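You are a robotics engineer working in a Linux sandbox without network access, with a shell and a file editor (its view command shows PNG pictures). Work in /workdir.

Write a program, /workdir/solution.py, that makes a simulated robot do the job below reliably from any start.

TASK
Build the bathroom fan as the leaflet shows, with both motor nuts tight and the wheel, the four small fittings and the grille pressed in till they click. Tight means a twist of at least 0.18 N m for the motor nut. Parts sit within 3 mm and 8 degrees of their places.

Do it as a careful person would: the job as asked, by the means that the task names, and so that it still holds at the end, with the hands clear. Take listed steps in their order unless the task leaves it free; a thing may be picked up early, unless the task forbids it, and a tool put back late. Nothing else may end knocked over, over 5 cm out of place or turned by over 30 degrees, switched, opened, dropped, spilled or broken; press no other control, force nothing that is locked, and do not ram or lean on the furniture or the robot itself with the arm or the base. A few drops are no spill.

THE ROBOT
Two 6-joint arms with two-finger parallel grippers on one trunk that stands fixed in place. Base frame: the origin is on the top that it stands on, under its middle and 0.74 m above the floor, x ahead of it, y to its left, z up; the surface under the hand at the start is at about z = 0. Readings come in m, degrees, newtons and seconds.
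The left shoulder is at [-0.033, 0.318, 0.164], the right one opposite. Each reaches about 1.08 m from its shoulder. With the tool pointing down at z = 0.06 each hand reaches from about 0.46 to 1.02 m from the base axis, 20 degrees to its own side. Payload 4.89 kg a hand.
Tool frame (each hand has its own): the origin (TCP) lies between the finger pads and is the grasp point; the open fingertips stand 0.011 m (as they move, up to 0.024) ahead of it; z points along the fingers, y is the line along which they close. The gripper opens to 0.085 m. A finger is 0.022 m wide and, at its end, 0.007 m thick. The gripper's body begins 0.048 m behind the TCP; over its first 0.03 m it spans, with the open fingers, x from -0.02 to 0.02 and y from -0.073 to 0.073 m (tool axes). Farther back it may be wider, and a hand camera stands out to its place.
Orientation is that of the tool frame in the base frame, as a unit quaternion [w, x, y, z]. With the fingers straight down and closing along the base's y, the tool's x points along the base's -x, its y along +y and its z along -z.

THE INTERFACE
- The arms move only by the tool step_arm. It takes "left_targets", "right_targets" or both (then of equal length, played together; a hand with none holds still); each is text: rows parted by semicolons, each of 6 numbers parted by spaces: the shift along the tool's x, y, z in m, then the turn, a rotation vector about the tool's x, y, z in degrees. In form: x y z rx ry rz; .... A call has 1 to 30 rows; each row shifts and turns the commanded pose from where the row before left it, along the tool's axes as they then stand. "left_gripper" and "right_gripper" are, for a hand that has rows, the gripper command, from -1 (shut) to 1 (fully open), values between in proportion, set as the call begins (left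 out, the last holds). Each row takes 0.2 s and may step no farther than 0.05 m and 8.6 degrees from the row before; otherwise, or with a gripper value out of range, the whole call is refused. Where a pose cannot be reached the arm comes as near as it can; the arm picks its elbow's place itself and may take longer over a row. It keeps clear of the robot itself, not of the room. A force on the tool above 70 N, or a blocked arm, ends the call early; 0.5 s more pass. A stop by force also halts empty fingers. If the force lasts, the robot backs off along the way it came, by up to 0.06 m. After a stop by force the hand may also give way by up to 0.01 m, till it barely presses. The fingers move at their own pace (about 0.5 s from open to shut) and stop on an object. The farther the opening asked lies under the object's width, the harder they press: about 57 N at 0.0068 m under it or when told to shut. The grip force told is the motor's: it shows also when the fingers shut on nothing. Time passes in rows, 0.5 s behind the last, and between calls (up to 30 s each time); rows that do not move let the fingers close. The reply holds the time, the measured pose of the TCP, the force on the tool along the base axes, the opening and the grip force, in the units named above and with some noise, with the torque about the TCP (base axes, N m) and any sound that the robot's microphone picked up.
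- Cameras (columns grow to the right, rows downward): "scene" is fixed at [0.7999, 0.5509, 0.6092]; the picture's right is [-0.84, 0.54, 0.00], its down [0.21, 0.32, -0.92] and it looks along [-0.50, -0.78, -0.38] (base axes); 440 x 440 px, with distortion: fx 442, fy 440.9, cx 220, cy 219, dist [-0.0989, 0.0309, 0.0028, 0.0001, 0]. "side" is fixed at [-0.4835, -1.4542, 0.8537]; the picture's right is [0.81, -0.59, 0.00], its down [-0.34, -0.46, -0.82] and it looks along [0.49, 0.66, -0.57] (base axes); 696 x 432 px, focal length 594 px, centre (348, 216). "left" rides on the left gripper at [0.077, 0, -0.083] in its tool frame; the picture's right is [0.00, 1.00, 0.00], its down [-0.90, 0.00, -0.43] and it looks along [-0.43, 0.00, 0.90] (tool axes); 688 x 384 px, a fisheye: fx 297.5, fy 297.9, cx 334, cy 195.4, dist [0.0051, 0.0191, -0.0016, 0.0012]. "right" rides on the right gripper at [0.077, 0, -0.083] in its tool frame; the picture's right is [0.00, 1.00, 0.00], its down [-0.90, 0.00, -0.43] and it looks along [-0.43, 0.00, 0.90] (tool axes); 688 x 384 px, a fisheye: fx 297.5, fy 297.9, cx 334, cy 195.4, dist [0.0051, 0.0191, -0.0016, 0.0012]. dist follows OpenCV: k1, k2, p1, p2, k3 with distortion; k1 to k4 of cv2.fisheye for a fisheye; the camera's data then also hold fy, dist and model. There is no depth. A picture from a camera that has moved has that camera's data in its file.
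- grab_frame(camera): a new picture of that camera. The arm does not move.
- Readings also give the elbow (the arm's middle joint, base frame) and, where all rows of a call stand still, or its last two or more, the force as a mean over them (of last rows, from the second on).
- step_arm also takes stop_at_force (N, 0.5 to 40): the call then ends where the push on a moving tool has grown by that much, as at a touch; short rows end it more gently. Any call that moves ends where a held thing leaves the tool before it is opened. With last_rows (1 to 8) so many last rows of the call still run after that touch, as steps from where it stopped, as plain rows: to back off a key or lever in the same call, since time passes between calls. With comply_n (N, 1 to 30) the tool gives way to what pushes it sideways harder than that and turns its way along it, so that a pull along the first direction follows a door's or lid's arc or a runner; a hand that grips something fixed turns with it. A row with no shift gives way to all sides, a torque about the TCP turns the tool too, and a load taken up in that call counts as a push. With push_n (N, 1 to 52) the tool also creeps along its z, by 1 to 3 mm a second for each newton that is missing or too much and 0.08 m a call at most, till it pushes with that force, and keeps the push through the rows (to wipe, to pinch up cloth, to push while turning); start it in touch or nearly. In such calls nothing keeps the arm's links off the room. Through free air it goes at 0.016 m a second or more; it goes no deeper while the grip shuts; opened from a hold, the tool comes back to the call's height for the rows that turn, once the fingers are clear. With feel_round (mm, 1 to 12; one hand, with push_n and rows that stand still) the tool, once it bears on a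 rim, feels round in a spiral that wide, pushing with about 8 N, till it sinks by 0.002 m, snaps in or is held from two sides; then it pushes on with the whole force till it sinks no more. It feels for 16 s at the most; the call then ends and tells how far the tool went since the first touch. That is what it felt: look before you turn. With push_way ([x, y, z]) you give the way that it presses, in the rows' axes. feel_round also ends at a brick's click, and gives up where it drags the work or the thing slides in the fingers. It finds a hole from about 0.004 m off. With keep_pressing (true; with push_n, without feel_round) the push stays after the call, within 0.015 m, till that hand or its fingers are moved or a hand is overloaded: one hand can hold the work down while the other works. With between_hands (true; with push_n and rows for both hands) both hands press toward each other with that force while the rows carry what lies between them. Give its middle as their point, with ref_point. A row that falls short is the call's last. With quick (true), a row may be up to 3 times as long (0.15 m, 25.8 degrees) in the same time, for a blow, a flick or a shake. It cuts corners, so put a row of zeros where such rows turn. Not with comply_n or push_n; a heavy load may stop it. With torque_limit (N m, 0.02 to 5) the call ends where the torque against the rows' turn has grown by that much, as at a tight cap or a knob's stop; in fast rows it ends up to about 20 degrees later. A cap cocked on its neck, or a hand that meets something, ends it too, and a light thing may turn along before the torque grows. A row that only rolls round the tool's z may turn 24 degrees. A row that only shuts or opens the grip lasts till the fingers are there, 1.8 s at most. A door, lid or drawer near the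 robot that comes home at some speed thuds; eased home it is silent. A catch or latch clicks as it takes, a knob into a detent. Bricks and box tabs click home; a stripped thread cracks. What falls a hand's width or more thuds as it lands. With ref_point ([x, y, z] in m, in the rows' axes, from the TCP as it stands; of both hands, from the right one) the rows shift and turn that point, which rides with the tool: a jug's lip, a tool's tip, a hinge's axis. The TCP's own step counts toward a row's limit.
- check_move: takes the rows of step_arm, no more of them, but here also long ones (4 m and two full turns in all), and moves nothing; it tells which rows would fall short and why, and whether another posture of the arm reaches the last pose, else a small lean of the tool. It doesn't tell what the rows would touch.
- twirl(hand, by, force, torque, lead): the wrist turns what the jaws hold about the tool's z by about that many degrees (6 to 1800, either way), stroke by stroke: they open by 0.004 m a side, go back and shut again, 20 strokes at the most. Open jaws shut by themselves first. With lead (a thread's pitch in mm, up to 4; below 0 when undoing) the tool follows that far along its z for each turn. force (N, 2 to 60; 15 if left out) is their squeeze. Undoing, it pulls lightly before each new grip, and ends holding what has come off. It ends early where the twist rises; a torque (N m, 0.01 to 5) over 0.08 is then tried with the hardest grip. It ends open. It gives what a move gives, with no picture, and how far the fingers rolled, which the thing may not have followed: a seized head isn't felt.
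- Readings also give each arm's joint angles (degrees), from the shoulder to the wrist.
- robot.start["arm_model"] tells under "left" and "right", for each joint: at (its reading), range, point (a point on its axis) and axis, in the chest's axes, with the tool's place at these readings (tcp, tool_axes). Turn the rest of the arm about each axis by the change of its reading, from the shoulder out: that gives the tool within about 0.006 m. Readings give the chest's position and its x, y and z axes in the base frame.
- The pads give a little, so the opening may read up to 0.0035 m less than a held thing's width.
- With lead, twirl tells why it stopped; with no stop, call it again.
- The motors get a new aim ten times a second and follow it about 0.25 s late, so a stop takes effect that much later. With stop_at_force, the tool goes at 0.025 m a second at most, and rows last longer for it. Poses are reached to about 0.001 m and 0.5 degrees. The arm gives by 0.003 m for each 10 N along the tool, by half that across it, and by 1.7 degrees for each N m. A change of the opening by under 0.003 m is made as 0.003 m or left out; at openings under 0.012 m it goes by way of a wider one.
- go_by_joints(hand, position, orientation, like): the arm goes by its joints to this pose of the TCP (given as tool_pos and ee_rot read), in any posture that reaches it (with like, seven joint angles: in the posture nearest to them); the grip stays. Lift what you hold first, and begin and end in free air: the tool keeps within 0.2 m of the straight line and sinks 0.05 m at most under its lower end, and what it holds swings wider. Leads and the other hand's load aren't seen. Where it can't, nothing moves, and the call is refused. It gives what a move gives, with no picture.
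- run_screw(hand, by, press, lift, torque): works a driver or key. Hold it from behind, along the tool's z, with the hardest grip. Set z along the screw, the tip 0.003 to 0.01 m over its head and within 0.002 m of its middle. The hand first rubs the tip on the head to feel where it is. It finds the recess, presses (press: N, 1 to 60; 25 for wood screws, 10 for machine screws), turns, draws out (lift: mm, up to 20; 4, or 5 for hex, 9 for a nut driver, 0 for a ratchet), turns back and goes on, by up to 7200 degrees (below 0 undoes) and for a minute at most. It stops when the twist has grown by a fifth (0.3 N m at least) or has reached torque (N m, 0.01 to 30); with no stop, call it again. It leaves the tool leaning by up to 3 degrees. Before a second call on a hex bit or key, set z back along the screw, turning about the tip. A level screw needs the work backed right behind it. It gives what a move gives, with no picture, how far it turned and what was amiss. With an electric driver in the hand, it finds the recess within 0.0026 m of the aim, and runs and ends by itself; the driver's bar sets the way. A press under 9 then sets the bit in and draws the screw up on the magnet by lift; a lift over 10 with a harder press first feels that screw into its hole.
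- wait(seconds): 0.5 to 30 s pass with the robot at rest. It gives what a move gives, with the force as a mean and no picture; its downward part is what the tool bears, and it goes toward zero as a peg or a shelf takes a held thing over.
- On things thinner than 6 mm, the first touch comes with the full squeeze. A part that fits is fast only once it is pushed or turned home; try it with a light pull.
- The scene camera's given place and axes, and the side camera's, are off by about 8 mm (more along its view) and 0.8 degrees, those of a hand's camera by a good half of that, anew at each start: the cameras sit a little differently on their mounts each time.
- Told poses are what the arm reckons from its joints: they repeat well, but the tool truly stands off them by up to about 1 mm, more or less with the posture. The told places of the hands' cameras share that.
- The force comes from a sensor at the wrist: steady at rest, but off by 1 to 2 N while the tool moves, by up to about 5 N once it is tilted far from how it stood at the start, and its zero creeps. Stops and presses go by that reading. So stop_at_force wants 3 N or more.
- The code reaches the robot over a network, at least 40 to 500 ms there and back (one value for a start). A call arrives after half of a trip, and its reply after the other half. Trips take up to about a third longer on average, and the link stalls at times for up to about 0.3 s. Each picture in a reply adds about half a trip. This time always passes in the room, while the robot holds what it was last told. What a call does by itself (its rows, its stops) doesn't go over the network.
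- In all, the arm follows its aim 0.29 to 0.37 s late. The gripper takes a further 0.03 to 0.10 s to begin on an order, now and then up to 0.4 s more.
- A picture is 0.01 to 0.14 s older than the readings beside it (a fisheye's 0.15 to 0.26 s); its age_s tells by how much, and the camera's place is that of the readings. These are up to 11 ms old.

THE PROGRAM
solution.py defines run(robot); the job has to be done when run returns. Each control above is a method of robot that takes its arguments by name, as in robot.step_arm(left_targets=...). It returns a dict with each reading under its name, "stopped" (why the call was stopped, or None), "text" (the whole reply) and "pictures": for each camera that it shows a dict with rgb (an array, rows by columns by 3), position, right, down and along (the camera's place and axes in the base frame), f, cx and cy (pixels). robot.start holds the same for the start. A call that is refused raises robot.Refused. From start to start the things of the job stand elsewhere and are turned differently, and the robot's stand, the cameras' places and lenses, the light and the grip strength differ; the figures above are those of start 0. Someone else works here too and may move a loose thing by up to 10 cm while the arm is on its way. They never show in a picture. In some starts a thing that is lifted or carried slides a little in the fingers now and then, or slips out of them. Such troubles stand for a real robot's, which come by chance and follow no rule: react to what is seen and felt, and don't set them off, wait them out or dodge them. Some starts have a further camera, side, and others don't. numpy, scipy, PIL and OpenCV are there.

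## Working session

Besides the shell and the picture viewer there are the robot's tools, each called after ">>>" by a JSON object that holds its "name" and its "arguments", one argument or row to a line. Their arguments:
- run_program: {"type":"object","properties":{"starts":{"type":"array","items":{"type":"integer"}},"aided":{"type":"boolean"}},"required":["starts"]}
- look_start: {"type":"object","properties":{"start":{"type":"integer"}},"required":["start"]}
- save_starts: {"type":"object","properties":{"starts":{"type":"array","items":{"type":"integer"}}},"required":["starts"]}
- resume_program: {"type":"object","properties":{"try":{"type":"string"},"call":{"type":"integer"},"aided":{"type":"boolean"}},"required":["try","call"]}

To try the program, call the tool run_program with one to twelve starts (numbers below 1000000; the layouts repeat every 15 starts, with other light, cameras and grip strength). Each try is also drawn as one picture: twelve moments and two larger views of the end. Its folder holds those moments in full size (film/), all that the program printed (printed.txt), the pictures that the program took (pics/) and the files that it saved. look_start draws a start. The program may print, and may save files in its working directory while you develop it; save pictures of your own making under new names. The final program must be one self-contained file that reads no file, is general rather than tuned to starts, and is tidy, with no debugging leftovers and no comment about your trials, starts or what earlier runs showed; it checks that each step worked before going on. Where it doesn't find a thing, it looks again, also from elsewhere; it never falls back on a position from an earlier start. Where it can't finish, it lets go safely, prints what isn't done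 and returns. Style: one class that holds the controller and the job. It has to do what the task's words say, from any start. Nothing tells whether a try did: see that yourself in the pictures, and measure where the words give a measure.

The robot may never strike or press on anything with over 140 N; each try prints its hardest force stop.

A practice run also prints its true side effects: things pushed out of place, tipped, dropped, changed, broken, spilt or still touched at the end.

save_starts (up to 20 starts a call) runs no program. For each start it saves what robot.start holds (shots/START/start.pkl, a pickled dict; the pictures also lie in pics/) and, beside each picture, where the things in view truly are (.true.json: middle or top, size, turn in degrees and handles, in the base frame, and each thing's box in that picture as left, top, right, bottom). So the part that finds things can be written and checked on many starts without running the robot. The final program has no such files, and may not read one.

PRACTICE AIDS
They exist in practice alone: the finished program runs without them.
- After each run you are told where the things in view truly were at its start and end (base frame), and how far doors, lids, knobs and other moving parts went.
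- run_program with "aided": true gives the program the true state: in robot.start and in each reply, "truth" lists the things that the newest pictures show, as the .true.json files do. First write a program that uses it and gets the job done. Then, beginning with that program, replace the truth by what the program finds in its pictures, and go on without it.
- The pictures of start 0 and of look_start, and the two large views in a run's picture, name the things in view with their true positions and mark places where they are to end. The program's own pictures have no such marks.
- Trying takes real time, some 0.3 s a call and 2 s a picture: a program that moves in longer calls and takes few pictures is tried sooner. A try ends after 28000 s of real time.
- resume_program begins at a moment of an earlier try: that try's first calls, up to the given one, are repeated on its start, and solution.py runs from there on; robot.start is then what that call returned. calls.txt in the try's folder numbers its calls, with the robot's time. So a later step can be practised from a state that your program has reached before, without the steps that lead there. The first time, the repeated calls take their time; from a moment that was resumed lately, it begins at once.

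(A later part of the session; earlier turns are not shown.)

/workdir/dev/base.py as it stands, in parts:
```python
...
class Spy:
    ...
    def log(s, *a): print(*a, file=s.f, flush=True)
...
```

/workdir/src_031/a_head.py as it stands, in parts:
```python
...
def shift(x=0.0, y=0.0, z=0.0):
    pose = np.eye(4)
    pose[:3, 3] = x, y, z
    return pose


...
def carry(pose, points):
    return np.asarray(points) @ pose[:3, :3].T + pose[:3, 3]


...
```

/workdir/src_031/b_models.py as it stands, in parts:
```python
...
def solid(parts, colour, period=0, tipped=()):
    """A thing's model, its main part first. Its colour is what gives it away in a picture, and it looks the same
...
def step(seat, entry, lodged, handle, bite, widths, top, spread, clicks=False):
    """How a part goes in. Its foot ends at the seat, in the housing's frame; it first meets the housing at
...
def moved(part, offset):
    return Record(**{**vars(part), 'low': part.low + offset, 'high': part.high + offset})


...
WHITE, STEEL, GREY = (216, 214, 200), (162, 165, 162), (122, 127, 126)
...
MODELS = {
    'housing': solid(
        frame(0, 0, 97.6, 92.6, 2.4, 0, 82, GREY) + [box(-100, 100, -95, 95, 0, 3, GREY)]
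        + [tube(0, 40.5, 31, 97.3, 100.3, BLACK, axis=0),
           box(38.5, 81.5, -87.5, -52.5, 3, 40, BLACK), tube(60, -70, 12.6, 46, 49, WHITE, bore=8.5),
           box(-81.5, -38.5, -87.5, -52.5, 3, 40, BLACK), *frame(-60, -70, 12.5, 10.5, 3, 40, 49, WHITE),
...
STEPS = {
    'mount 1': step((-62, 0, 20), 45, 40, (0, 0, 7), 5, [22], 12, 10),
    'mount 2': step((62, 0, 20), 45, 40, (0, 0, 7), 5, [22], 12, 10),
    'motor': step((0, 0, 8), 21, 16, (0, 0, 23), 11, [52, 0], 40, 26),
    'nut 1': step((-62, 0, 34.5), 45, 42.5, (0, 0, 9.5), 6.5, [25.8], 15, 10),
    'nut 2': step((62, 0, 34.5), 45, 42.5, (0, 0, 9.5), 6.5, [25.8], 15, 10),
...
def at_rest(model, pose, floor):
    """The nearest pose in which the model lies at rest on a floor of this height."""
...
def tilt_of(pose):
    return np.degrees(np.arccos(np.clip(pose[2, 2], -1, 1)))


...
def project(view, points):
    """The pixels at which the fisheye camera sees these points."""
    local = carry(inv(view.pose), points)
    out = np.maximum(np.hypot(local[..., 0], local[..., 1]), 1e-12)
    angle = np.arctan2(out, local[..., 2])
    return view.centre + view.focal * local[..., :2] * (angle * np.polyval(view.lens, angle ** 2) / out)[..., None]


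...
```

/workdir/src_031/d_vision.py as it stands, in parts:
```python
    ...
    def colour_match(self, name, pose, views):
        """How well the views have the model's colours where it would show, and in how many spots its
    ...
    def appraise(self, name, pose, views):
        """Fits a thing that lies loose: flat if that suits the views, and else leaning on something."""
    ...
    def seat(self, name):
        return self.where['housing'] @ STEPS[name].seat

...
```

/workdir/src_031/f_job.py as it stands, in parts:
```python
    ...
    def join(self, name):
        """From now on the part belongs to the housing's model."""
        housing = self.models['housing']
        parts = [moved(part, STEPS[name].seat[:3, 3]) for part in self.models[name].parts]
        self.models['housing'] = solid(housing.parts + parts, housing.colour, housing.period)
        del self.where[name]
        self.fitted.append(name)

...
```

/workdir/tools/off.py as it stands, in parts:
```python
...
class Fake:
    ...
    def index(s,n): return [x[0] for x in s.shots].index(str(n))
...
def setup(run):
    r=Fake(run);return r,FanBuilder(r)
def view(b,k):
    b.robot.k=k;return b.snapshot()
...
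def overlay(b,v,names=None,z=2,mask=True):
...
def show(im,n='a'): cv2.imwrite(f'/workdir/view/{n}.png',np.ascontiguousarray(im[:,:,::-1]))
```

```bash
cd /workdir && cat tools/lg.sh; cat tools/off.py | head -80; echo ----; awk '/===== nut 2/,/===== wheel/' runs/031_start87/log.txt | cut -c1-190 | head -70
```

```text
#!/bin/bash
# usage: lg.sh run [from] [to] [width]
d=/workdir/runs/$1; [ -d $d ] || d=$(ls -d /workdir/runs/$1* | head -1)
grep -v " pic \| check " $d/log.txt | sed "s/z\[[-0. 1]* -1.00\]//; s/'right_gripper'/G/; s/'//g; s/stopped in row \([0-9]*\) (right hand)/STOP\1/; s/head pan, tilt: [^]]*]//; s/; the commanded pose is now the measured one//" | sed -n "${2:-1},${3:-\$}p" | cut -c1-${4:-200}
"""offline harness: replays stored pictures through the program's vision"""
import sys,glob,pickle,time,numpy as np,cv2
import os
os.system("rm -f /workdir/view/a.png")
src=''.join(open(f).read() for f in sorted(glob.glob('/workdir/'+os.environ.get('SRC','src')+'/*.py')))
exec(compile(src,'sol','exec'),globals())
time=Record(sleep=lambda s:0,time=time.time)
def f3(v,k=1000,n=1): return '['+' '.join('%.*f'%(n,x*k) for x in np.ravel(v))+']'
class Fake:
    def __init__(s,run):
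        s.shots=[x for x in pickle.load(open(glob.glob(f'/workdir/runs/{run}/shots.pkl')[0] if glob.glob(f'/workdir/runs/{run}/shots.pkl') else glob.glob(f'/workdir/runs/{run}*/shots.pkl')[0],'rb'))]
        s.start={**s.shots[0][2],'pictures':{'right':s.shots[0][1]}}; s.k=0
    def grab_frame(s,camera):
        n,p,r=s.shots[s.k]; return {**r,'pictures':{'right':p}}
    def index(s,n): return [x[0] for x in s.shots].index(str(n))
FanBuilder.trace=lambda *a:0
def setup(run):
    r=Fake(run);return r,FanBuilder(r)
def view(b,k):
    b.robot.k=k;return b.snapshot()
KIND={'fan housing':'housing','motor mount':'mount','fan motor':'motor','duct collar':'collar','motor nut':'nut','motor capacitor':'capacitor','blower wheel':'wheel','fan grille':'grille','fan receptacle':'receptacle','cable gland':'gland','humidity sensor':'sensor','fan parts board':'board','fan grille board':'board'}
def truths(r,ks=None):
    out=[]
    for k,(n,p,rep) in enumerate(r.shots):
        if ks is not None and k not in ks: continue
        for t in rep.get('truth',[]):
            if t['name'] in KIND and not any(o['name']==t['name'] and norm(np.subtract(o['centre'],t['centre']))<.008 for o in out): out.append({**t,'kind':KIND[t['name']]})
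    return out
def tpose(t):
    m=MODELS[t['kind']];return shift(*t['centre'])@turn(z=t['yaw'])@shift(*-m.centre)
def overlay(b,v,names=None,z=2,mask=True):
    im=cv2.resize(np.clip(255*(v.image/255)**.8,0,255).astype(np.uint8),None,fx=z,fy=z,interpolation=cv2.INTER_CUBIC)
    if mask: im[cv2.morphologyEx(cv2.resize(v.clear,None,fx=z,fy=z,interpolation=0),cv2.MORPH_GRADIENT,np.ones((2,2)))>0]=(0,255,255)
    for n in names or b.where:
        e=expected_edges(v,b.models[n],b.where[n],b.scene(n))
        if len(e.points)==0: continue
        o,w=match_edges(v,e,2)
        for u,oo,ww in zip(e.pixels,o,w): cv2.circle(im,tuple((((u+.5)*z-.5)*8).round().astype(int).tolist()),8,(0,255,0) if abs(oo)<1.1 and ww>.15 else (255,0,255),-1,cv2.LINE_AA,3)
    return im
def show(im,n='a'): cv2.imwrite(f'/workdir/view/{n}.png',np.ascontiguousarray(im[:,:,::-1]))
----
===== nut 2 cpu 83
198 check every row is in reach
199 check every row is in reach
200 t418 R x20 {'right_gripper': -0.111} [72.6 -226.7 73.0] yaw -269.6 z[0.00 -0.42 -0.91] F [-0.6 0.4 0.6] Tz 0.06 g 38.4/0
201 pic right 
   >> nut 2 1.005 [73.3 -253.7 7.6] tilt 180 yaw 0.0 | err [0.3 1.3 -0.4] tilt 0 yaw 145.0
202 check every row is in reach
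203 t421 R x2  [72.0 -191.8 148.8] yaw -269.6 z[0.00 -0.42 -0.91] F [-0.7 0.0 -0.3] Tz 0.04 g 38.4/0
204 t424 R x13 {'right_gripper': 1.0} [-7.3 -225.0 145.8] yaw -199.9 z[0.72 -0.26 -0.64] F [-0.2 2.4 -1.2] Tz -0.22 g 85.2/0
205 pic right 
   >> nut 2 0.8996 [73.4 -253.8 7.6] tilt 180 yaw 0.0 | err [0.4 1.2 -0.4] tilt 0 yaw 145.0
206 check every row is in reach
207 check every row is in reach
208 t430 R x10 {'right_gripper': -0.111} [21.9 -224.0 48.8] yaw -209.6 z[0.75 -0.43 -0.50] F [-0.6 2.7 -0.8] Tz -0.23 g 38.4/0
209 pic right 
   >> nut 2 0.6797 [73.4 -254.0 7.6] tilt 180 yaw 0.0 | err [0.4 1.0 -0.4] tilt 0 yaw 145.0
210 check every row is in reach
211 check right hand would fall short: row 3, 4, 5, 6, 7, 8, 9, 10, 11, 12 (row 3: the arm would meet the robot's body; short by 0.035 m and 20.0 degrees; anoth
212 check right hand would fall short: row 3, 4, 5, 6, 7, 8, 9, 10, 11 (row 3: the arm would meet the robot's body; short by 0.054 m and 19.0 degrees; another p
213 check right hand would fall short: row 3, 4, 5, 6, 7, 8, 9, 10, 11, 12 (row 3: the arm would meet the robot's body; short by 0.04 m and 20.0 degrees; anothe
214 check right hand would fall short: row 3, 4, 5, 6, 7, 8, 9, 10, 11, 12 (row 3: the arm would meet the robot's body; short by 0.047 m and 20.0 degrees; anoth
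215 check right hand would fall short: row 3, 4, 5, 6, 7, 8, 9, 10, 11 (row 3: the arm would meet the robot's body; short by 0.06 m and 19.0 degrees; another po
216 check right hand would fall short: row 3, 4, 5, 6, 7, 8, 9, 10, 11, 12 (row 3: the arm would meet the robot's body; short by 0.052 m and 20.0 degrees; anoth
217 check right hand would fall short: row 3, 4, 5, 6, 7, 8, 9, 10, 11 (row 3: the arm would meet the robot's body; short by 0.066 m and 19.0 degrees; another p
218 check right hand would fall short: row 3, 4, 5, 6, 7, 8, 9, 10, 11, 12, 13 (row 3: the arm would meet the robot's body; short by 0.036 m and 20.0 degrees; a
219 check right hand would fall short: row 3, 4, 5, 6, 7, 8, 9, 10, 11, 12 (row 3: the arm would meet the robot's body; short by 0.057 m and 20.0 degrees; anoth
220 check right hand would fall short: row 3, 4, 5, 6, 7, 8, 9, 10, 11, 12, 13 (row 3: the arm would meet the robot's body; short by 0.042 m and 20.0 degrees; a
221 check right hand would fall short: row 3, 4, 5, 6, 7, 8, 9, 10, 11, 12, 13 (row 3: the arm would meet the robot's body; short by 0.046 m and 20.0 degrees; a
222 check right hand would fall short: row 3, 4, 5, 6, 7, 8, 9, 10, 11, 12, 13 (row 3: the arm would meet the robot's body; short by 0.031 m and 20.0 degrees; a
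223 check right hand would fall short: row 3, 4, 5 (row 3: the arm would meet the robot's body; short by 0.051 m and 13.0 degrees; no clear posture reaches the 
224 check every row is in reach
225 check right hand would fall short: row 3, 4, 5, 6, 7, 8, 9, 10, 11, 12 (row 3: the arm would meet the robot's body; short by 0.035 m and 20.0 degrees; anoth
226 check right hand would fall short: row 3, 4, 5, 6, 7, 8, 9, 10, 11 (row 3: the arm would meet the robot's body; short by 0.054 m and 19.0 degrees; another p
227 check right hand would fall short: row 3, 4, 5, 6, 7, 8, 9, 10, 11, 12 (row 3: the arm would meet the robot's body; short by 0.04 m and 20.0 degrees; anothe
228 check right hand would fall short: row 3, 4, 5, 6, 7, 8, 9, 10, 11, 12 (row 3: the arm would meet the robot's body; short by 0.047 m and 20.0 degrees; anoth
229 check right hand would fall short: row 3, 4, 5, 6, 7, 8, 9, 10, 11 (row 3: the arm would meet the robot's body; short by 0.06 m and 19.0 degrees; another po
230 check right hand would fall short: row 3, 4, 5, 6, 7, 8, 9, 10, 11, 12 (row 3: the arm would meet the robot's body; short by 0.052 m and 20.0 degrees; anoth
231 check right hand would fall short: row 3, 4, 5, 6, 7, 8, 9, 10, 11 (row 3: the arm would meet the robot's body; short by 0.066 m and 19.0 degrees; another p
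232 check right hand would fall short: row 3, 4, 5, 6, 7, 8, 9, 10, 11, 12, 13 (row 3: the arm would meet the robot's body; short by 0.036 m and 20.0 degrees; a
233 check right hand would fall short: row 3, 4, 5, 6, 7, 8, 9, 10, 11, 12 (row 3: the arm would meet the robot's body; short by 0.057 m and 20.0 degrees; anoth
234 check right hand would fall short: row 3, 4, 5, 6, 7, 8, 9, 10, 11, 12, 13 (row 3: the arm would meet the robot's body; short by 0.042 m and 20.0 degrees; a
235 check right hand would fall short: row 3, 4, 5, 6, 7, 8, 9, 10, 11, 12, 13 (row 3: the arm would meet the robot's body; short by 0.046 m and 20.0 degrees; a
236 check right hand would fall short: row 3, 4, 5, 6, 7, 8, 9, 10, 11, 12, 13 (row 3: the arm would meet the robot's body; short by 0.031 m and 20.0 degrees; a
237 check right hand would fall short: row 3, 4, 5, 6, 7, 8 (row 3: the arm would meet the robot's body; short by 0.059 m and 17.0 degrees; another posture of t
238 check right hand would fall short: row 3, 4, 5, 6, 7, 8 (row 3: the arm would meet the robot's body; short by 0.072 m and 21.0 degrees; another posture of t
239 check every row is in reach
240 check right hand would fall short: row 3, 4, 5, 6, 7, 8, 9, 10, 11, 12 (row 3: the arm would meet the robot's body; short by 0.034 m and 20.0 degrees; anoth
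241 check right hand would fall short: row 3, 4, 5, 6, 7, 8, 9, 10, 11, 12 (row 3: the arm would meet the robot's body; short by 0.04 m and 20.0 degrees; anothe
242 check right hand would fall short: row 3, 4, 5, 6, 7, 8, 9, 10, 11, 12 (row 3: the arm would meet the robot's body; short by 0.047 m and 20.0 degrees; anoth
243 check right hand would fall short: row 3, 4, 5, 6, 7, 8, 9, 10, 11 (row 3: the arm would meet the robot's body; short by 0.06 m and 20.0 degrees; another po
244 check right hand would fall short: row 3, 4, 5, 6, 7, 8, 9, 10, 11, 12 (row 3: the arm would meet the robot's body; short by 0.052 m and 20.0 degrees; anoth
245 check right hand would fall short: row 3, 4, 5, 6, 7, 8, 9, 10, 11 (row 3: the arm would meet the robot's body; short by 0.066 m and 20.0 degrees; another p
246 check right hand would fall short: row 3, 4, 5, 6, 7, 8, 9, 10, 11, 12 (row 3: the arm would meet the robot's body; short by 0.057 m and 20.0 degrees; anoth
247 check right hand would fall short: row 3, 4, 5, 6, 7, 8, 9, 10, 11, 12, 13 (row 3: the arm would meet the robot's body; short by 0.036 m and 20.0 degrees; a
248 check right hand would fall short: row 3, 4, 5, 6, 7, 8, 9, 10, 11, 12, 13 (row 3: the arm would meet the robot's body; short by 0.041 m and 20.0 degrees; a
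249 check right hand would fall short: row 3, 4, 5, 6, 7, 8, 9, 10, 11, 12, 13 (row 3: the arm would meet the robot's body; short by 0.046 m and 20.0 degrees; a
250 check right hand would fall short: row 3, 4, 5, 6, 7, 8, 9, 10, 11, 12, 13 (row 3: the arm would meet the robot's body; short by 0.05 m and 20.0 degrees; an
251 check right hand would fall short: row 3, 4, 5, 6, 7, 8, 9, 10, 11, 12, 13 (row 3: the arm would meet the robot's body; short by 0.028 m and 20.0 degrees; a
252 check right hand would fall short: row 3, 4, 5, 6, 7, 8, 9 (row 3: the arm would meet the robot's body; short by 0.066 m and 19.0 degrees; another posture o
253 check right hand would fall short: row 3, 4, 5 (row 3: the arm would meet the robot's body; short by 0.056 m and 14.0 degrees; no clear posture reaches the 
254 check right hand would fall short: row 3, 4, 5, 6 (row 3: the arm would meet the robot's body; short by 0.049 m and 14.0 degrees; no clear posture reaches t
255 check right hand would fall short: row 3, 4, 5, 6, 7, 8, 9, 10 (row 3: the arm would meet the robot's body; short by 0.061 m and 18.0 degrees; another postu
256 check every row is in reach
257 check right hand would fall short: row 3, 4, 5, 6, 7, 8, 9, 10, 11, 12 (row 3: the arm would meet the robot's body; short by 0.034 m and 20.0 degrees; anoth
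258 check right hand would fall short: row 3, 4, 5, 6, 7, 8, 9, 10, 11, 12 (row 3: the arm would meet the robot's body; short by 0.04 m and 20.0 degrees; anothe
259 check right hand would fall short: row 3, 4, 5, 6, 7, 8, 9, 10, 11, 12 (row 3: the arm would meet the robot's body; short by 0.047 m and 20.0 degrees; anoth
260 check right hand would fall short: row 3, 4, 5, 6, 7, 8, 9, 10, 11 (row 3: the arm would meet the robot's body; short by 0.06 m and 20.0 degrees; another po
261 check right hand would fall short: row 3, 4, 5, 6, 7, 8, 9, 10, 11, 12 (row 3: the arm would meet the robot's body; short by 0.052 m and 20.0 degrees; anoth
262 check right hand would fall short: row 3, 4, 5, 6, 7, 8, 9, 10, 11 (row 3: the arm would meet the robot's body; short by 0.066 m and 20.0 degrees; another p
263 check right hand would fall short: row 3, 4, 5, 6, 7, 8, 9, 10, 11, 12 (row 3: the arm would meet the robot's body; short by 0.057 m and 20.0 degrees; anoth
```

```bash
cd /workdir && cat dev/j.py | head -90; for f in runs/02[2-5]_start*/log.txt runs/031_start*/log.txt; do awk -v f=$f '/=====/{n=$2" "$3} /TRACE left|left /{ if ($0 ~ /^ *(\*|T|#)/) print f, n, $0}' $f; done | head -5
```

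```text
KIND={'fan housing':'housing','motor mount':'mount','fan motor':'motor','duct collar':'collar','motor nut':'nut','motor capacitor':'capacitor','blower wheel':'wheel','fan grille':'grille','fan receptacle':'receptacle','cable gland':'gland','humidity sensor':'sensor','fan parts board':'board','fan grille board':'board'}
def main(r):
    class B(FanBuilder):
        def trace(b,what,value,pose):
            name=b.held.name if what=='load' else what.replace(' seated','').replace(' sought','');extra=''
            if pose is not None and name in b.models:
                m=MODELS[kind_of(name)];c=carry(pose,m.centre);extra=f3(c)+' tilt %.0f yaw %.1f'%(tilt_of(pose),bearing(pose[:3,0]))
                if what=='load': extra+=' slid '+f3(carry(inv(b.tool()),c)-carry(inv(b.held.grip),m.centre))
                T=[t for t in r.truth or [] if KIND.get(t['name'])==kind_of(name)]
                if T: t=min(T,key=lambda t:norm(c-t['centre']));extra+=' | err '+f3(c-t['centre'])+' tilt %s yaw %s'%(t.get('tilt'),t['yaw'])
            r.log('   >>',what,'%.4g'%value,extra)
        def snapshot(b):
            v=FanBuilder.snapshot(b);r.shots[-1][2]['state']=dict(eye=b.eye,mounting=b.mounting,tint=b.tint,where=dict(b.where),fitted=list(b.fitted),held=b.held and dict(vars(b.held)));return v
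        def survey(b):
            FanBuilder.survey(b)
            for n in b.models:
                if n in b.where: b.trace(n,0,b.where[n])
                elif n not in b.fitted: r.log('   >> MISSING',n);print('missing',n)
        def install(b,name):
            r.log('=====',name,'cpu %.0f'%time.process_time());r.save()
            return FanBuilder.install(b,name) and name!=globals().get('UNTIL')
    S=globals().get('STATE')
    if S:
        r.start={**{k:v for k,v in S.items() if k!='state'},**r.start};r.last={**r.start,**r.last};r.last.pop('pictures',0);r.last.pop('truth',0)
    if S: r.start['pictures']={'right':dict(position=[0,0,0],right=[1,0,0],down=[0,1,0],along=[0,0,1])}
    if 'FRESH' in globals():
        r.start={**ARM,**r.start,**r.wait(seconds=.5)};r.last={**r.start};r.last.pop('pictures',0);r.last.pop('truth',0);r.start['pictures']=r.grab_frame(camera='right')['pictures']
        b=B(r)
        for n in list(STEPS)[:FRESH]: b.where[n]=0;b.join(n)
        b.where.update(globals().get('KNOWN_BOARDS',{}));b.survey()
        for n in list(STEPS)[FRESH:]:
            if not b.install(n): break
        b.clear_hand();print('fitted:',b.fitted);return
    b=B(r)
    if S:
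        st=S['state'];b.eye=st['eye'];b.mounting=st['mounting'];b.tint=st['tint'];b.where=st['where'];b.held=st['held'] and Record(**st['held'])
        for n in st['fitted']+globals().get('DONE',[]):
            b.where.pop(n,0);b.fitted.append(n);b.models['housing']=solid(b.models['housing'].parts+[moved(p,STEPS[n].seat[:3,3]) for p in b.models[n].parts],GREY,360)
        if 'experiment' in globals(): return experiment(b,r)
        for n in globals().get('ONLY',STEPS):
            if n not in b.fitted and not b.install(n): break
        print('fitted:',b.fitted)
    elif 'ORDER' in globals():
        b.park_left_hand();b.survey()
        for n in ORDER:
            if not b.install(n) and b.held: b.set_down()
        print('not fitted:',[n for n in STEPS if n not in b.fitted])
    else: b.build()
```

```bash
cd /workdir && awk '/===== nut 2/,/===== wheel/' runs/031_start87/log.txt | awk '/ check /{c++; if ($0 ~ /every row/) ok++; next} {if (c) print "   (" c " checks, " ok+0 " ok)"; c=0; ok=0; print}' | cut -c1-200 | sed -n 12,60p
```

```text
208 t430 R x10 {'right_gripper': -0.111} [21.9 -224.0 48.8] yaw -209.6 z[0.75 -0.43 -0.50] F [-0.6 2.7 -0.8] Tz -0.23 g 38.4/0
209 pic right 
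   >> nut 2 0.6797 [73.4 -254.0 7.6] tilt 180 yaw 0.0 | err [0.4 1.0 -0.4] tilt 0 yaw 145.0
   (134 checks, 6 ok)
   >> nut 2 TROUBLE there is no room to take it 0 
344 t535 R x5 {'stop_at_force': 15} [-121.0 -144.1 143.8] yaw -209.5 z[0.75 -0.43 -0.50] F [-0.1 2.5 -1.3] Tz -0.24 g 38.4/0
   (6 checks, 1 ok)
351 t539 R x5 {'right_gripper': 1.0} [-31.4 -244.4 145.0] yaw -184.3 z[0.77 -0.05 -0.64] F [0.4 2.3 -1.8] Tz -0.24 g 85.2/0
352 pic right 
   (2 checks, 1 ok)
355 t547 R x30 {'right_gripper': 1.0} [47.1 -237.9 146.7] yaw -24.3 z[0.16 -0.07 -0.99] F [0.0 0.5 -0.8] Tz 0.02 g 85.2/0
356 pic right 
   >> nut 2 sought 0.9501 [72.8 -254.0 7.6] tilt 0 yaw 180.0 | err [-0.2 1.0 -0.4] tilt 0 yaw 145.0
   >> nut 2 seated -0.3633 [237.3 -600.5 44.7] tilt 0 yaw -161.5 | err [-117.7 -40.5 2.7] tilt 0 yaw -155.0
   (2 checks, 2 ok)
359 t561 R x22 {'right_gripper': -0.111} [72.8 -225.2 73.4] yaw -269.6 z[0.00 -0.42 -0.91] F [-0.6 0.3 -0.5] Tz 0.06 g 38.4/0
360 pic right 
   >> nut 2 1.006 [73.2 -254.1 7.6] tilt 180 yaw 0.0 | err [0.2 0.9 -0.4] tilt 0 yaw 145.0
   (1 checks, 1 ok)
362 t564 R x2  [72.5 -190.5 148.8] yaw -269.5 z[0.01 -0.42 -0.91] F [-0.2 0.1 -0.5] Tz 0.02 g 38.4/0
363 t567 R x13 {'right_gripper': 1.0} [-8.6 -224.4 145.9] yaw -199.9 z[0.72 -0.26 -0.64] F [0.5 2.4 -1.3] Tz -0.22 g 85.2/0
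364 pic right 
   >> nut 2 0.8903 [73.3 -254.1 7.6] tilt 180 yaw 0.0 | err [0.3 0.9 -0.4] tilt 0 yaw 145.0
   (2 checks, 2 ok)
367 t574 R x10 {'right_gripper': -0.111} [21.7 -224.3 48.9] yaw -209.7 z[0.75 -0.43 -0.50] F [-0.6 2.1 -0.8] Tz -0.16 g 38.4/0
368 pic right 
   >> nut 2 0.6991 [73.5 -254.3 7.6] tilt 180 yaw -60.0 | err [0.5 0.7 -0.4] tilt 0 yaw 145.0
   (134 checks, 6 ok)
   >> nut 2 TROUBLE there is no room to take it 0 
503 t677 R x5 {'stop_at_force': 15} [-121.4 -143.2 143.0] yaw -209.6 z[0.75 -0.43 -0.50] F [0.7 2.6 -1.3] Tz -0.29 g 38.4/0
   (6 checks, 1 ok)
510 t681 R x5 {'right_gripper': 1.0} [-32.9 -245.3 145.2] yaw -184.3 z[0.77 -0.06 -0.64] F [0.7 2.6 -1.7] Tz -0.24 g 85.2/0
511 pic right 
   (5 checks, 1 ok)
517 t691 R x30 {'right_gripper': 1.0} [50.9 -165.7 148.2] yaw -47.0 z[0.10 -0.10 -0.99] F [0.2 0.5 -1.1] Tz 0.02 g 85.2/0
518 t692 R x3 {'right_gripper': 1.0} [56.0 -229.4 147.0] yaw -54.4 z[0.10 -0.14 -0.99] F [-0.1 0.1 -1.0] Tz 0.04 g 85.2/0
519 pic right 
   >> nut 2 sought 0.9074 [72.9 -254.0 7.6] tilt 0 yaw 180.0 | err [-0.1 1.0 -0.4] tilt 0 yaw 145.0
   >> nut 2 seated -0.3633 [237.3 -600.5 44.7] tilt 0 yaw -161.5 | err [-117.7 -40.5 2.7] tilt 0 yaw -155.0
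   (2 checks, 2 ok)
522 t707 R x25 {'right_gripper': -0.111} [72.4 -225.0 73.9] yaw -269.9 z[0.00 -0.42 -0.91] F [-0.9 0.5 0.0] Tz 0.11 g 37.6/0
523 pic right 
   >> nut 2 0.9411 [73.3 -253.6 7.6] tilt 0 yaw 180.0 | err [0.3 1.4 -0.4] tilt 0 yaw 145.0
   (2 checks, 2 ok)
526 t714 R x1 {'right_gripper': -0.111} [73.6 -223.7 74.0] yaw -269.8 z[0.00 -0.42 -0.91] F [-0.6 0.5 -0.1] Tz 0.08 g 37.6/0
527 t716 R x1  [72.6 -224.8 74.1] yaw -269.8 z[0.00 -0.42 -0.91] F [-0.5 0.6 -0.2] Tz 0.08 g 37.6/0
528 t718 R x2 {'stop_at_force': 6} [72.7 -245.9 28.7] yaw -269.8 z[0.00 -0.42 -0.91] F [-0.5 0.4 -0.2] Tz 0.07 g 37.6/0
529 t720 R x1 {'right_gripper': -0.581} [72.6 -246.0 28.7] yaw -269.8 z[0.00 -0.42 -0.91] F [-0.4 0.1 -0.4] Tz 0.05 g 26.0/46
530 pic right 
```

```bash
cd /workdir && cat > /tmp/n87.py <<'EOF'
exec(open('/workdir/tools/off.py').read())
r,b=setup('031_start87')
def restore(n):
    k=r.index(n);st=r.shots[k][2]['state']
    b.eye,b.mounting,b.tint,b.where=st['eye'],st['mounting'],st['tint'],dict(st['where'])
    b.reading.update(r.shots[k][2])
    return view(b,k)
ims=[]
for group in ([201],[201,205],[352,356],[360],[360,364],[523]):
    vs=[restore(n) for n in group]
    b.where.pop('nut 2',None)
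    pt=np.array([.073,-.254,.0076]);m=b.models['nut 2']
    out=[]
    for rest in m.rests[:2]:
        pose=at_rest(m,shift(*pt)@rest@shift(*-m.centre),0)
        f=b.appraise('nut 2',pose,vs)
        out.append('tilt %3.0f share %.2f n %d merit %.2f w %.1f col %.2f mark %.1f'%(tilt_of(f.pose),f.share,f.count,f.merit,f.weight,*b.colour_match('nut 2',f.pose,vs)))
    print(group,' | '.join(out))
for n in (201,205,352,356,364,523):
    v=restore(n);u=project(v,np.array([.073,-.254,.0076])).round().astype(int)
    im=np.clip(255*(v.image/255)**.8,0,255).astype(np.uint8)[max(u[1]-40,0):u[1]+40,u[0]-40:u[0]+40]
    ims.append(cv2.resize(im,(320,320),interpolation=cv2.INTER_CUBIC))
show(np.vstack([np.hstack(ims[:3]),np.hstack(ims[3:])]))
EOF
OMP_NUM_THREADS=1 python3 /tmp/n87.py
```

```text
[201] tilt   0 share 0.81 n 80 merit 0.84 w 25.3 col 0.79 mark -2.0 | tilt 180 share 0.97 n 80 merit 1.00 w 27.0 col 0.80 mark -1.4
[201, 205] tilt   0 share 0.81 n 158 merit 0.84 w 48.7 col 0.79 mark -4.7 | tilt 180 share 0.87 n 175 merit 0.90 w 53.7 col 0.80 mark -4.2
[352, 356] tilt   0 share 0.91 n 169 merit 0.94 w 65.3 col 0.78 mark -8.8 | tilt 180 share 0.67 n 210 merit 0.70 w 14.6 col 0.80 mark -15.4
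[360] tilt   0 share 0.78 n 80 merit 0.80 w 23.1 col 0.79 mark -1.2 | tilt 180 share 0.97 n 80 merit 1.01 w 27.4 col 0.80 mark -1.0
[360, 364] tilt   0 share 0.77 n 158 merit 0.80 w 43.1 col 0.79 mark -4.4 | tilt 180 share 0.87 n 175 merit 0.90 w 53.5 col 0.80 mark -3.9
[523] tilt   0 share 0.90 n 80 merit 0.93 w 33.2 col 0.79 mark -1.1 | tilt 180 share 1.00 n 80 merit 1.03 w 29.2 col 0.80 mark -1.2
```

View /workdir/view/a.png

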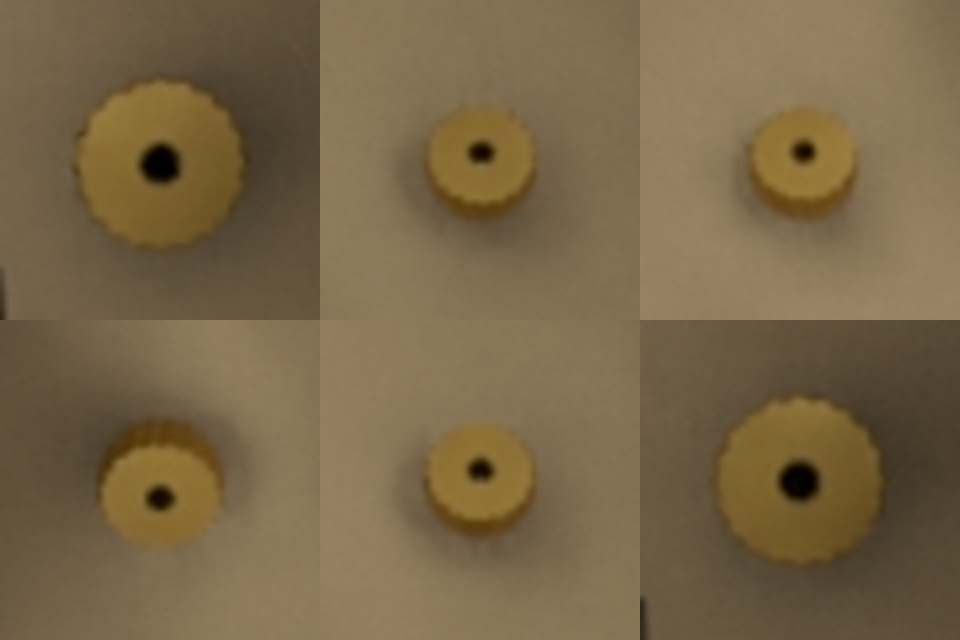

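```bash
cd /workdir && cat tools/bank.py && cat > /tmp/n87b.py <<'EOF'
exec(open('/tmp/n87.py').read().split('ims=[]')[0])
ims=[]
vs=[restore(n) for n in (201,205)]
b.where.pop('nut 2',None)
pt=np.array([.073,-.254,.0076]);m=b.models['nut 2']
for rest in m.rests[:2]:
    pose=at_rest(m,shift(*pt)@rest@shift(*-m.centre),0)
    f=b.appraise('nut 2',pose,vs);b.where['nut 2']=f.pose
    for v in vs:
        u=project(v,pt).round().astype(int);z=7
        ims.append(overlay(b,v,['nut 2'],z)[(u[1]-28)*z:(u[1]+28)*z,(u[0]-28)*z:(u[0]+28)*z])
        c=project(v,carry(f.pose,[0,0,.015 if rest[2,2]>0 else 0])).round().astype(int);print(v.image[c[1],c[0]].round(),v.image[c[1],c[0]+10].round())
    b.where.pop('nut 2')
show(np.vstack([np.hstack(ims[:2]),np.hstack(ims[2:])]))
EOF
OMP_NUM_THREADS=1 python3 /tmp/n87b.py
```

```text
"""bank of close views of loose parts with truth: python3 tools/bank.py RUNGLOB.. -> /workdir/bank/<kind>.pkl"""
import sys;sys.path.insert(0,'/workdir/tools')
from z import *
import os
os.makedirs('/workdir/bank',exist_ok=True)
def bank(kind): return pickle.load(open(f'/workdir/bank/{kind}.pkl','rb'))
class Nobody:
    def check_move(s,**k): return {'text':''}
def restore(item,b=[]):
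    if not b: b.append(setup('023_start14')[1])
    b=b[0];r=b.robot;r.shots=[item['shot']];st=item['shot'][2]['state']
    b.eye=st['eye'];b.mounting=item['mounting'];b.tint=item['tint'];b.held=None;b.where=dict(item['where']);b.fitted=list(st['fitted']);b.models['housing']=MODELS['housing']
    for name in st['fitted']: b.models['housing']=solid(b.models['housing'].parts+[moved(p,STEPS[name].seat[:3,3]) for p in b.models[name].parts],GREY,360)
    return b,view(b,0)
if __name__=='__main__':
    out={}
    for d in sorted(sum([glob.glob(f'/workdir/runs/{g}') for g in sys.argv[1:]],[])):
        shots=pickle.load(open(d+'/shots.pkl','rb'));states=[s[2]['state'] for s in shots if 'state' in s[2]]
        if not states: continue
        last=states[-1];full=next((s['where'] for s in states if len(s['where'])>6),{});seen={}
        for n,p,rep in shots:
            if 'state' not in rep: continue
            for t in rep.get('truth',[]):
                k=KIND.get(t['name']);dv=np.subtract(t['centre'],p['position'])
                if k in (None,'board','housing','grille') or norm(dv)>(.24 if k in('collar','motor','wheel') else .21) or unit(dv)@p['along']<.88: continue
                if t['centre'][2]>(.055 if k=='collar' else .045 if k=='motor' else .025): continue
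                if any(norm(np.subtract(t['centre'],h['centre'])[:2])<.13 for h in rep['truth'] if h['name']=='fan housing') and k!='collar': continue
                key=(k,tuple(np.round(np.array(t['centre'])*100)),round(t.get('tilt',0)/30))
                if any(unit(dv)@s>.97 for s in seen.setdefault(key,[])) or len(seen[key])>3: continue
                seen[key].append(unit(dv));w=rep['state']['where'] if len(rep['state']['where'])>3 else full
                out.setdefault(k,[]).append(dict(run=d[14:],n=n,shot=(n,p,{**rep,'truth':None}),t=t,mounting=last['mounting'],tint=last['tint'],where={a:P for a,P in w.items() if kind_of(a)!=k}))
    for k,v in out.items(): pickle.dump(v,open(f'/workdir/bank/{k}.pkl','wb'));print(k,len(v),sorted({round(i['t'].get('tilt',0)/10)*10 for i in v}))
[0. 0. 0.] [99. 73. 29.]
[12.  3.  0.] [121.  93.  37.]
[0. 0. 0.] [99. 73. 29.]
[12.  3.  0.] [121.  93.  37.]
```

View /workdir/view/a.png

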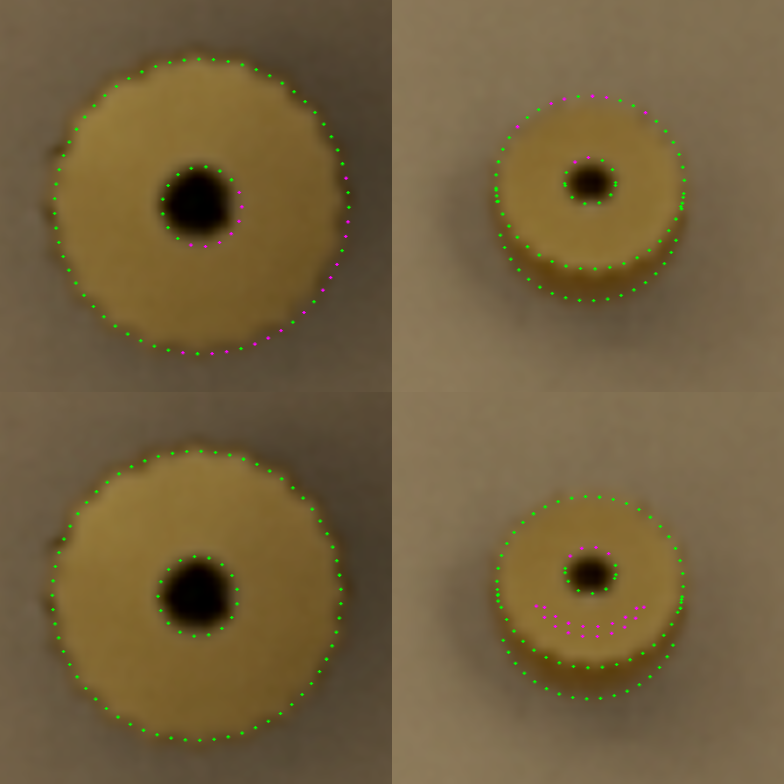

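```bash
cd /workdir && cat > tools/step.sh <<'EOF'
#!/bin/bash
# usage: step.sh RUN from to [first last]
awk "/===== $2/,/===== $3/" /workdir/runs/$1/log.txt | awk '/ check /{c++; if ($0 ~ /every row/) ok++; else why=substr($0,index($0,"(row"),60); next} / pic /{printf "[pic %s] ", $1; next} {if (c>3) print "   (" c " checks, " ok+0 " ok) " why; c=0; ok=0; why=""; print}' | sed "s/z\[[-0. 1]* -1.00\]//; s/'right_gripper'/G/; s/'//g; s/; the commanded pose is now the measured one//; s/ Tz [-0-9.]*//" | cut -c1-175 | sed -n "${4:-1},${5:-\$}p"
EOF
chmod +x tools/step.sh; tools/step.sh 031_start57 receptacle sensor | grep -v "^[0-9]* t[0-9]* R x" | head -60
```

```text
===== receptacle cpu 99
[pic 413]    >> receptacle 0.8657 [275.0 -779.6 15.8] tilt 90 yaw 109.4 | err [2.0 0.4 -0.2] tilt 90 yaw 109.0
[pic 417]    >> receptacle 0.7998 [273.5 -779.9 16.4] tilt 101 yaw 109.0 | err [0.5 0.1 0.4] tilt 90 yaw 109.0
[pic 421]    >> receptacle 0.7649 [275.1 -779.7 15.8] tilt 90 yaw 109.2 | err [2.1 0.3 -0.2] tilt 90 yaw 109.0
[pic 427]    >> load 0.8213 [275.0 -780.0 15.9] tilt 90 yaw 109.2 slid [0.2 -0.1 -0.3] | err [2.0 1.0 -0.1] tilt 90 yaw 109.0
   >> receptacle TROUBLE it has left the fingers 0 
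[pic 435] 437 t713 R x12 {G: 1.0} [337.7 -792.5 147.1] yaw -106.2 z[-0.05 -0.17 -0.99] F [0.0 -0.6 0.0] g 84.7/0
[pic 438]    >> receptacle sought 0.7598 [342.1 -682.2 9.8] tilt 90 yaw 105.2 | err [0.1 -0.2 -0.2] tilt 90 yaw 105.0
   >> receptacle seated -0.3633 [333.5 -496.0 56.7] tilt 0 yaw -161.2 | err [-8.5 186.0 46.7] tilt 90 yaw 105.0
[pic 442]    >> receptacle 0.6887 [353.7 -672.1 9.8] tilt 90 yaw 16.9 | err [11.7 9.9 -0.2] tilt 90 yaw 105.0
[pic 446]    >> receptacle 0.7515 [342.8 -682.7 9.8] tilt 90 yaw 106.4 | err [0.8 -0.7 -0.2] tilt 90 yaw 105.0
[pic 450]    >> receptacle 0.484 
[pic 455]    >> receptacle 0.6628 [326.3 -602.7 66.3] tilt 90 yaw -22.7 | err [-15.7 79.3 56.3] tilt 90 yaw 105.0
[pic 459]    >> receptacle 0.5941 [324.4 -606.7 66.3] tilt 90 yaw -47.0 | err [-17.6 75.3 56.3] tilt 90 yaw 105.0
[pic 463]    >> receptacle 0.6003 [318.4 -610.6 68.5] tilt 90 yaw -56.3 | err [-23.6 71.4 58.5] tilt 90 yaw 105.0
   >> receptacle TROUBLE it does not keep still 0 
[pic 469] 471 t844 R x13 {G: 1.0} [316.0 -580.9 147.2] yaw -86.6 z[0.01 -0.18 -0.98] F [-0.2 -0.3 -0.4] g 84.7/0
[pic 472]    >> receptacle sought 0.6975 
   >> receptacle seated 0.2684 [331.9 -493.9 56.0] tilt 0 yaw -161.2 | err [-10.1 188.1 46.0] tilt 90 yaw 105.0
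[pic 475] 477 t870 R x12 {G: 1.0} [290.6 -575.8 192.9] yaw -55.0  F [0.1 -0.1 -0.1] g 84.7/0
[pic 478] 480 t874 R x12 {G: 1.0} [263.8 -613.3 147.7] yaw -134.9 z[0.24 0.24 -0.94] F [-0.5 0.4 0.0] g 84.7/0
[pic 481] 483 t879 R x13 {G: 1.0} [283.9 -576.5 163.9] yaw -204.7 z[0.08 -0.04 -1.00] F [0.2 -0.2 0.2] g 84.7/0
[pic 484]    >> housing 0.7884 [294.8 -583.1 41.0] tilt 0 yaw -161.1 | err [0.8 -1.1 0.0] tilt 0 yaw -161.0
   >> receptacle sought 0.9414 [343.7 -683.0 9.8] tilt 90 yaw 105.2 | err [1.7 -1.0 -0.2] tilt 90 yaw 105.0
   >> receptacle seated 0.2099 [331.8 -493.8 57.2] tilt 0 yaw -160.7 | err [-10.2 188.2 47.2] tilt 90 yaw 105.0
[pic 488]    >> receptacle 0.6503 [357.5 -669.9 12.0] tilt 90 yaw 106.9 | err [15.5 12.1 2.0] tilt 90 yaw 105.0
[pic 492]    >> receptacle 0.7816 [342.8 -682.9 9.8] tilt 90 yaw 106.7 | err [0.8 -0.9 -0.2] tilt 90 yaw 105.0
[pic 496]    >> receptacle 0.4557 
[pic 501]    >> receptacle 0.727 [328.1 -600.7 68.5] tilt 90 yaw 19.7 | err [-13.9 81.3 58.5] tilt 90 yaw 105.0
[pic 505]    >> receptacle 0.03955 
[pic 509]    >> receptacle 0.7014 [359.7 -669.7 15.0] tilt 0 yaw 108.2 | err [17.7 12.3 5.0] tilt 90 yaw 105.0
   >> receptacle TROUBLE it does not keep still 0 
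[pic 515] 517 t1024 R x4 {G: 1.0} [329.7 -855.5 208.7] yaw -90.2 z[0.00 0.26 -0.97] F [-0.2 -0.1 -0.3] g 85.3/0
[pic 518] 520 t1028 R x9 {G: 1.0} [353.4 -612.3 208.1] yaw -30.2 z[-0.23 0.13 -0.97] F [0.4 -0.8 -0.9] g 85.3/0
[pic 521] 523 t1031 R x9 {G: 1.0} [320.7 -351.7 207.8] yaw 40.0 z[-0.21 -0.17 -0.96] F [0.4 -1.0 -0.9] g 85.3/0
[pic 524] 526 t1035 R x9 {G: 1.0} [281.0 -172.1 208.3] yaw 90.0 z[-0.00 -0.26 -0.97] F [0.2 -0.3 -0.5] g 85.3/0
[pic 527] 529 t1039 R x12 {G: 1.0} [323.7 -561.9 149.6] yaw 34.9 z[-0.21 -0.15 -0.97] F [0.7 -0.6 -0.8] g 85.3/0
[pic 530] 532 t1044 R x12 {G: 1.0} [290.7 -575.1 192.2] yaw -55.0  F [0.0 -0.3 -0.4] g 85.3/0
[pic 533] 535 t1048 R x12 {G: 1.0} [263.9 -613.6 148.4] yaw -135.0 z[0.24 0.24 -0.94] F [-0.1 0.3 0.3] g 85.3/0
[pic 536] 538 t1052 R x13 {G: 1.0} [284.0 -576.4 163.5] yaw -204.8 z[0.08 -0.04 -1.00] F [0.2 -0.2 -0.4] g 85.3/0
[pic 539]    >> housing 0.7852 [294.9 -583.0 41.0] tilt 0 yaw -161.1 | err [0.9 -1.0 0.0] tilt 0 yaw -161.0
   >> foot 0 [60.0 -420.1 115.0] tilt 0 yaw 0.0
   >> housing 0 [294.9 -583.0 41.0] tilt 0 yaw -161.1 | err [0.9 -1.0 0.0] tilt 0 yaw -161.0
   >> board 1 0 [350.5 -300.2 6.0] tilt 0 yaw 90.0 | err [0.5 -0.2 0.0] tilt 0 yaw -90.0
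   >> board 2 0 [351.3 -890.3 6.0] tilt 0 yaw 90.0 | err [1.3 -0.3 0.0] tilt 0 yaw -90.0
   >> receptacle 0 [343.7 -683.3 9.8] tilt 90 yaw 105.2 | err [1.7 -1.3 -0.2] tilt 90 yaw 105.0
   >> sensor 0 [235.4 -992.2 16.0] tilt 90 yaw -42.0 | err [1.4 -0.2 -0.0] tilt 90 yaw -42.0
   >> capacitor 0 [358.2 -995.0 18.6] tilt 90 yaw -22.3 | err [1.2 -1.0 -0.4] tilt 90 yaw -22.0
   >> collar 0 [464.2 -975.3 50.5] tilt 0 yaw -65.9 | err [2.2 -0.3 -0.5] tilt 0 yaw -66.0
   >> grille 0 [383.9 -300.3 22.5] tilt 0 yaw 90.1 | err [0.9 -0.3 -0.5] tilt 0 yaw -90.0
[pic 542] 544 t1076 R x12 {G: 1.0} [345.7 -652.5 146.8] yaw -93.1 z[-0.01 -0.17 -0.98] F [-0.1 -0.5 0.1] g 85.3/0
[pic 545]    >> receptacle sought 0.495 
   >> receptacle seated 0.09314 [333.0 -495.8 55.6] tilt 0 yaw -161.1 | err [-9.0 186.2 45.6] tilt 90 yaw 105.0
[pic 548] 550 t1094 R x12 {G: 1.0} [291.7 -575.1 192.5] yaw -55.0  F [0.4 0.1 -0.3] g 85.3/0
[pic 551] 553 t1098 R x12 {G: 1.0} [263.6 -614.4 148.8] yaw -135.0 z[0.24 0.24 -0.94] F [-0.2 0.7 0.2] g 85.3/0
[pic 554] 556 t1102 R x13 {G: 1.0} [283.1 -577.4 164.0] yaw -205.0 z[0.08 -0.04 -1.00] F [0.2 -0.1 -0.1] g 85.3/0
[pic 557]    >> housing 0.7947 [294.8 -583.0 41.0] tilt 0 yaw -161.1 | err [0.8 -1.0 0.0] tilt 0 yaw -161.0
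   >> receptacle sought 0.4957 
   >> receptacle seated 0.1681 [332.7 -495.0 59.0] tilt 0 yaw -161.9 | err [-9.3 187.0 49.0] tilt 90 yaw 105.0
[pic 560] 562 t1124 R x4 {G: 1.0} [329.4 -856.1 209.0] yaw -90.2 z[0.00 0.26 -0.97] F [-0.4 -0.1 0.3] g 85.3/0
```

```bash
cd /workdir && tools/step.sh 031_start74 gland receptacle 1 16
```

```text
===== gland cpu 76
288 t498 R x15 {G: -0.162} [130.1 -985.2 85.6] yaw -59.7  F [-0.4 -0.4 0.1] g 35.6/0
[pic 289]    >> gland 0.8668 [130.7 -985.4 14.0] tilt 0 yaw -180.0 | err [0.7 -0.4 0.0] tilt 0 yaw 30.0
292 t499 R x1 {G: -0.162} [131.5 -985.2 85.5] yaw -59.7  F [-0.1 -0.6 -0.2] g 35.6/0
293 t502 R x2 {stop_at_force: 6} [131.4 -985.6 36.1] yaw -59.7  F [0.4 -0.5 0.0] g 35.6/0
294 t504 R x1 {G: -0.633} [131.4 -985.6 36.0] yaw -59.7  F [0.3 -0.4 -0.1] g 15.6/0
[pic 295] 296 t505 R x1 {G: -0.162} [131.4 -985.6 36.0] yaw -59.7  F [0.2 -0.3 0.1] g 35.6/0
   >> gland TROUBLE it does not sit in the fingers as it should 0 
297 t510 R x3 {stop_at_force: 15} [131.1 -985.2 144.8] yaw -59.7  F [-0.4 -0.5 -0.6] g 35.6/0
299 t512 R x2 {G: 1.0} [114.9 -962.3 146.8] yaw -52.8 z[0.11 -0.14 -0.98] F [0.4 -1.1 -0.9] g 85.1/0
[pic 300] 302 t515 R x12 {G: 1.0} [151.8 -964.0 146.4] yaw -132.8 z[-0.11 -0.13 -0.99] F [-0.3 -0.6 -0.7] g 85.1/0
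[pic 303]    >> gland sought 0.758 [167.4 -934.7 11.6] tilt 90 yaw -47.5 | err [1.4 -0.7 -0.4] tilt 90 yaw -48.0
   >> gland seated -0.3633 [317.0 -686.5 55.7] tilt 0 yaw -39.2 | err [151.0 247.5 43.7] tilt 90 yaw -48.0
306 t523 R x11 {G: -0.162} [154.8 -946.3 75.7] yaw -137.5 z[0.57 0.52 -0.64] F [-0.4 -1.8 -0.4] g 36.1/0
[pic 307]    >> gland 0.8744 [166.1 -935.3 11.6] tilt 90 yaw -48.1 | err [0.1 -1.3 -0.4] tilt 90 yaw -48.0
309 t524 R x2  [154.9 -946.7 145.0] yaw -137.6 z[0.57 0.52 -0.64] F [-0.7 -1.3 -0.9] g 36.1/0
```

```bash
cd /workdir && cat > /tmp/r57.py <<'EOF'
exec(open('/workdir/tools/off.py').read())
def opener(run):
    r,b=setup(run)
    def restore(n):
        k=r.index(n);st=r.shots[k][2]['state']
        b.eye,b.mounting,b.tint,b.where=st['eye'],st['mounting'],st['tint'],dict(st['where'])
        b.fitted=list(st['fitted']);b.models['housing']=MODELS['housing']
        for name in st['fitted']: b.models['housing']=solid(b.models['housing'].parts+[moved(p,STEPS[name].seat[:3,3]) for p in b.models[name].parts],GREY,360)
        b.reading.update(r.shots[k][2]);b.held=None
        return view(b,k)
    return r,b,restore
def crop(v,pt,h=60,size=320):
    u=project(v,np.array(pt)).round().astype(int)
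    im=np.pad(np.clip(255*(v.image/255)**.8,0,255).astype(np.uint8),((200,200),(200,200),(0,0)))[u[1]+200-h:u[1]+200+h,u[0]+200-h:u[0]+200+h]
    return cv2.resize(im,(size,size),interpolation=cv2.INTER_CUBIC)
if __name__=='__main__':
    r,b,restore=opener('031_start57')
    ims=[crop(restore(n),[.342,-.682,.01],70,260) for n in (438,442,446,450,488,545)]
    r,b,restore=opener('031_start74')
    ims+=[crop(restore(n),[.131,-.985,.014],140,260) for n in (289,295)]
    show(np.vstack([np.hstack(ims[:4]),np.hstack(ims[4:])]))
EOF
cp /tmp/r57.py tools/logged.py; OMP_NUM_THREADS=1 python3 /tmp/r57.py
```

```text
(no output)
```

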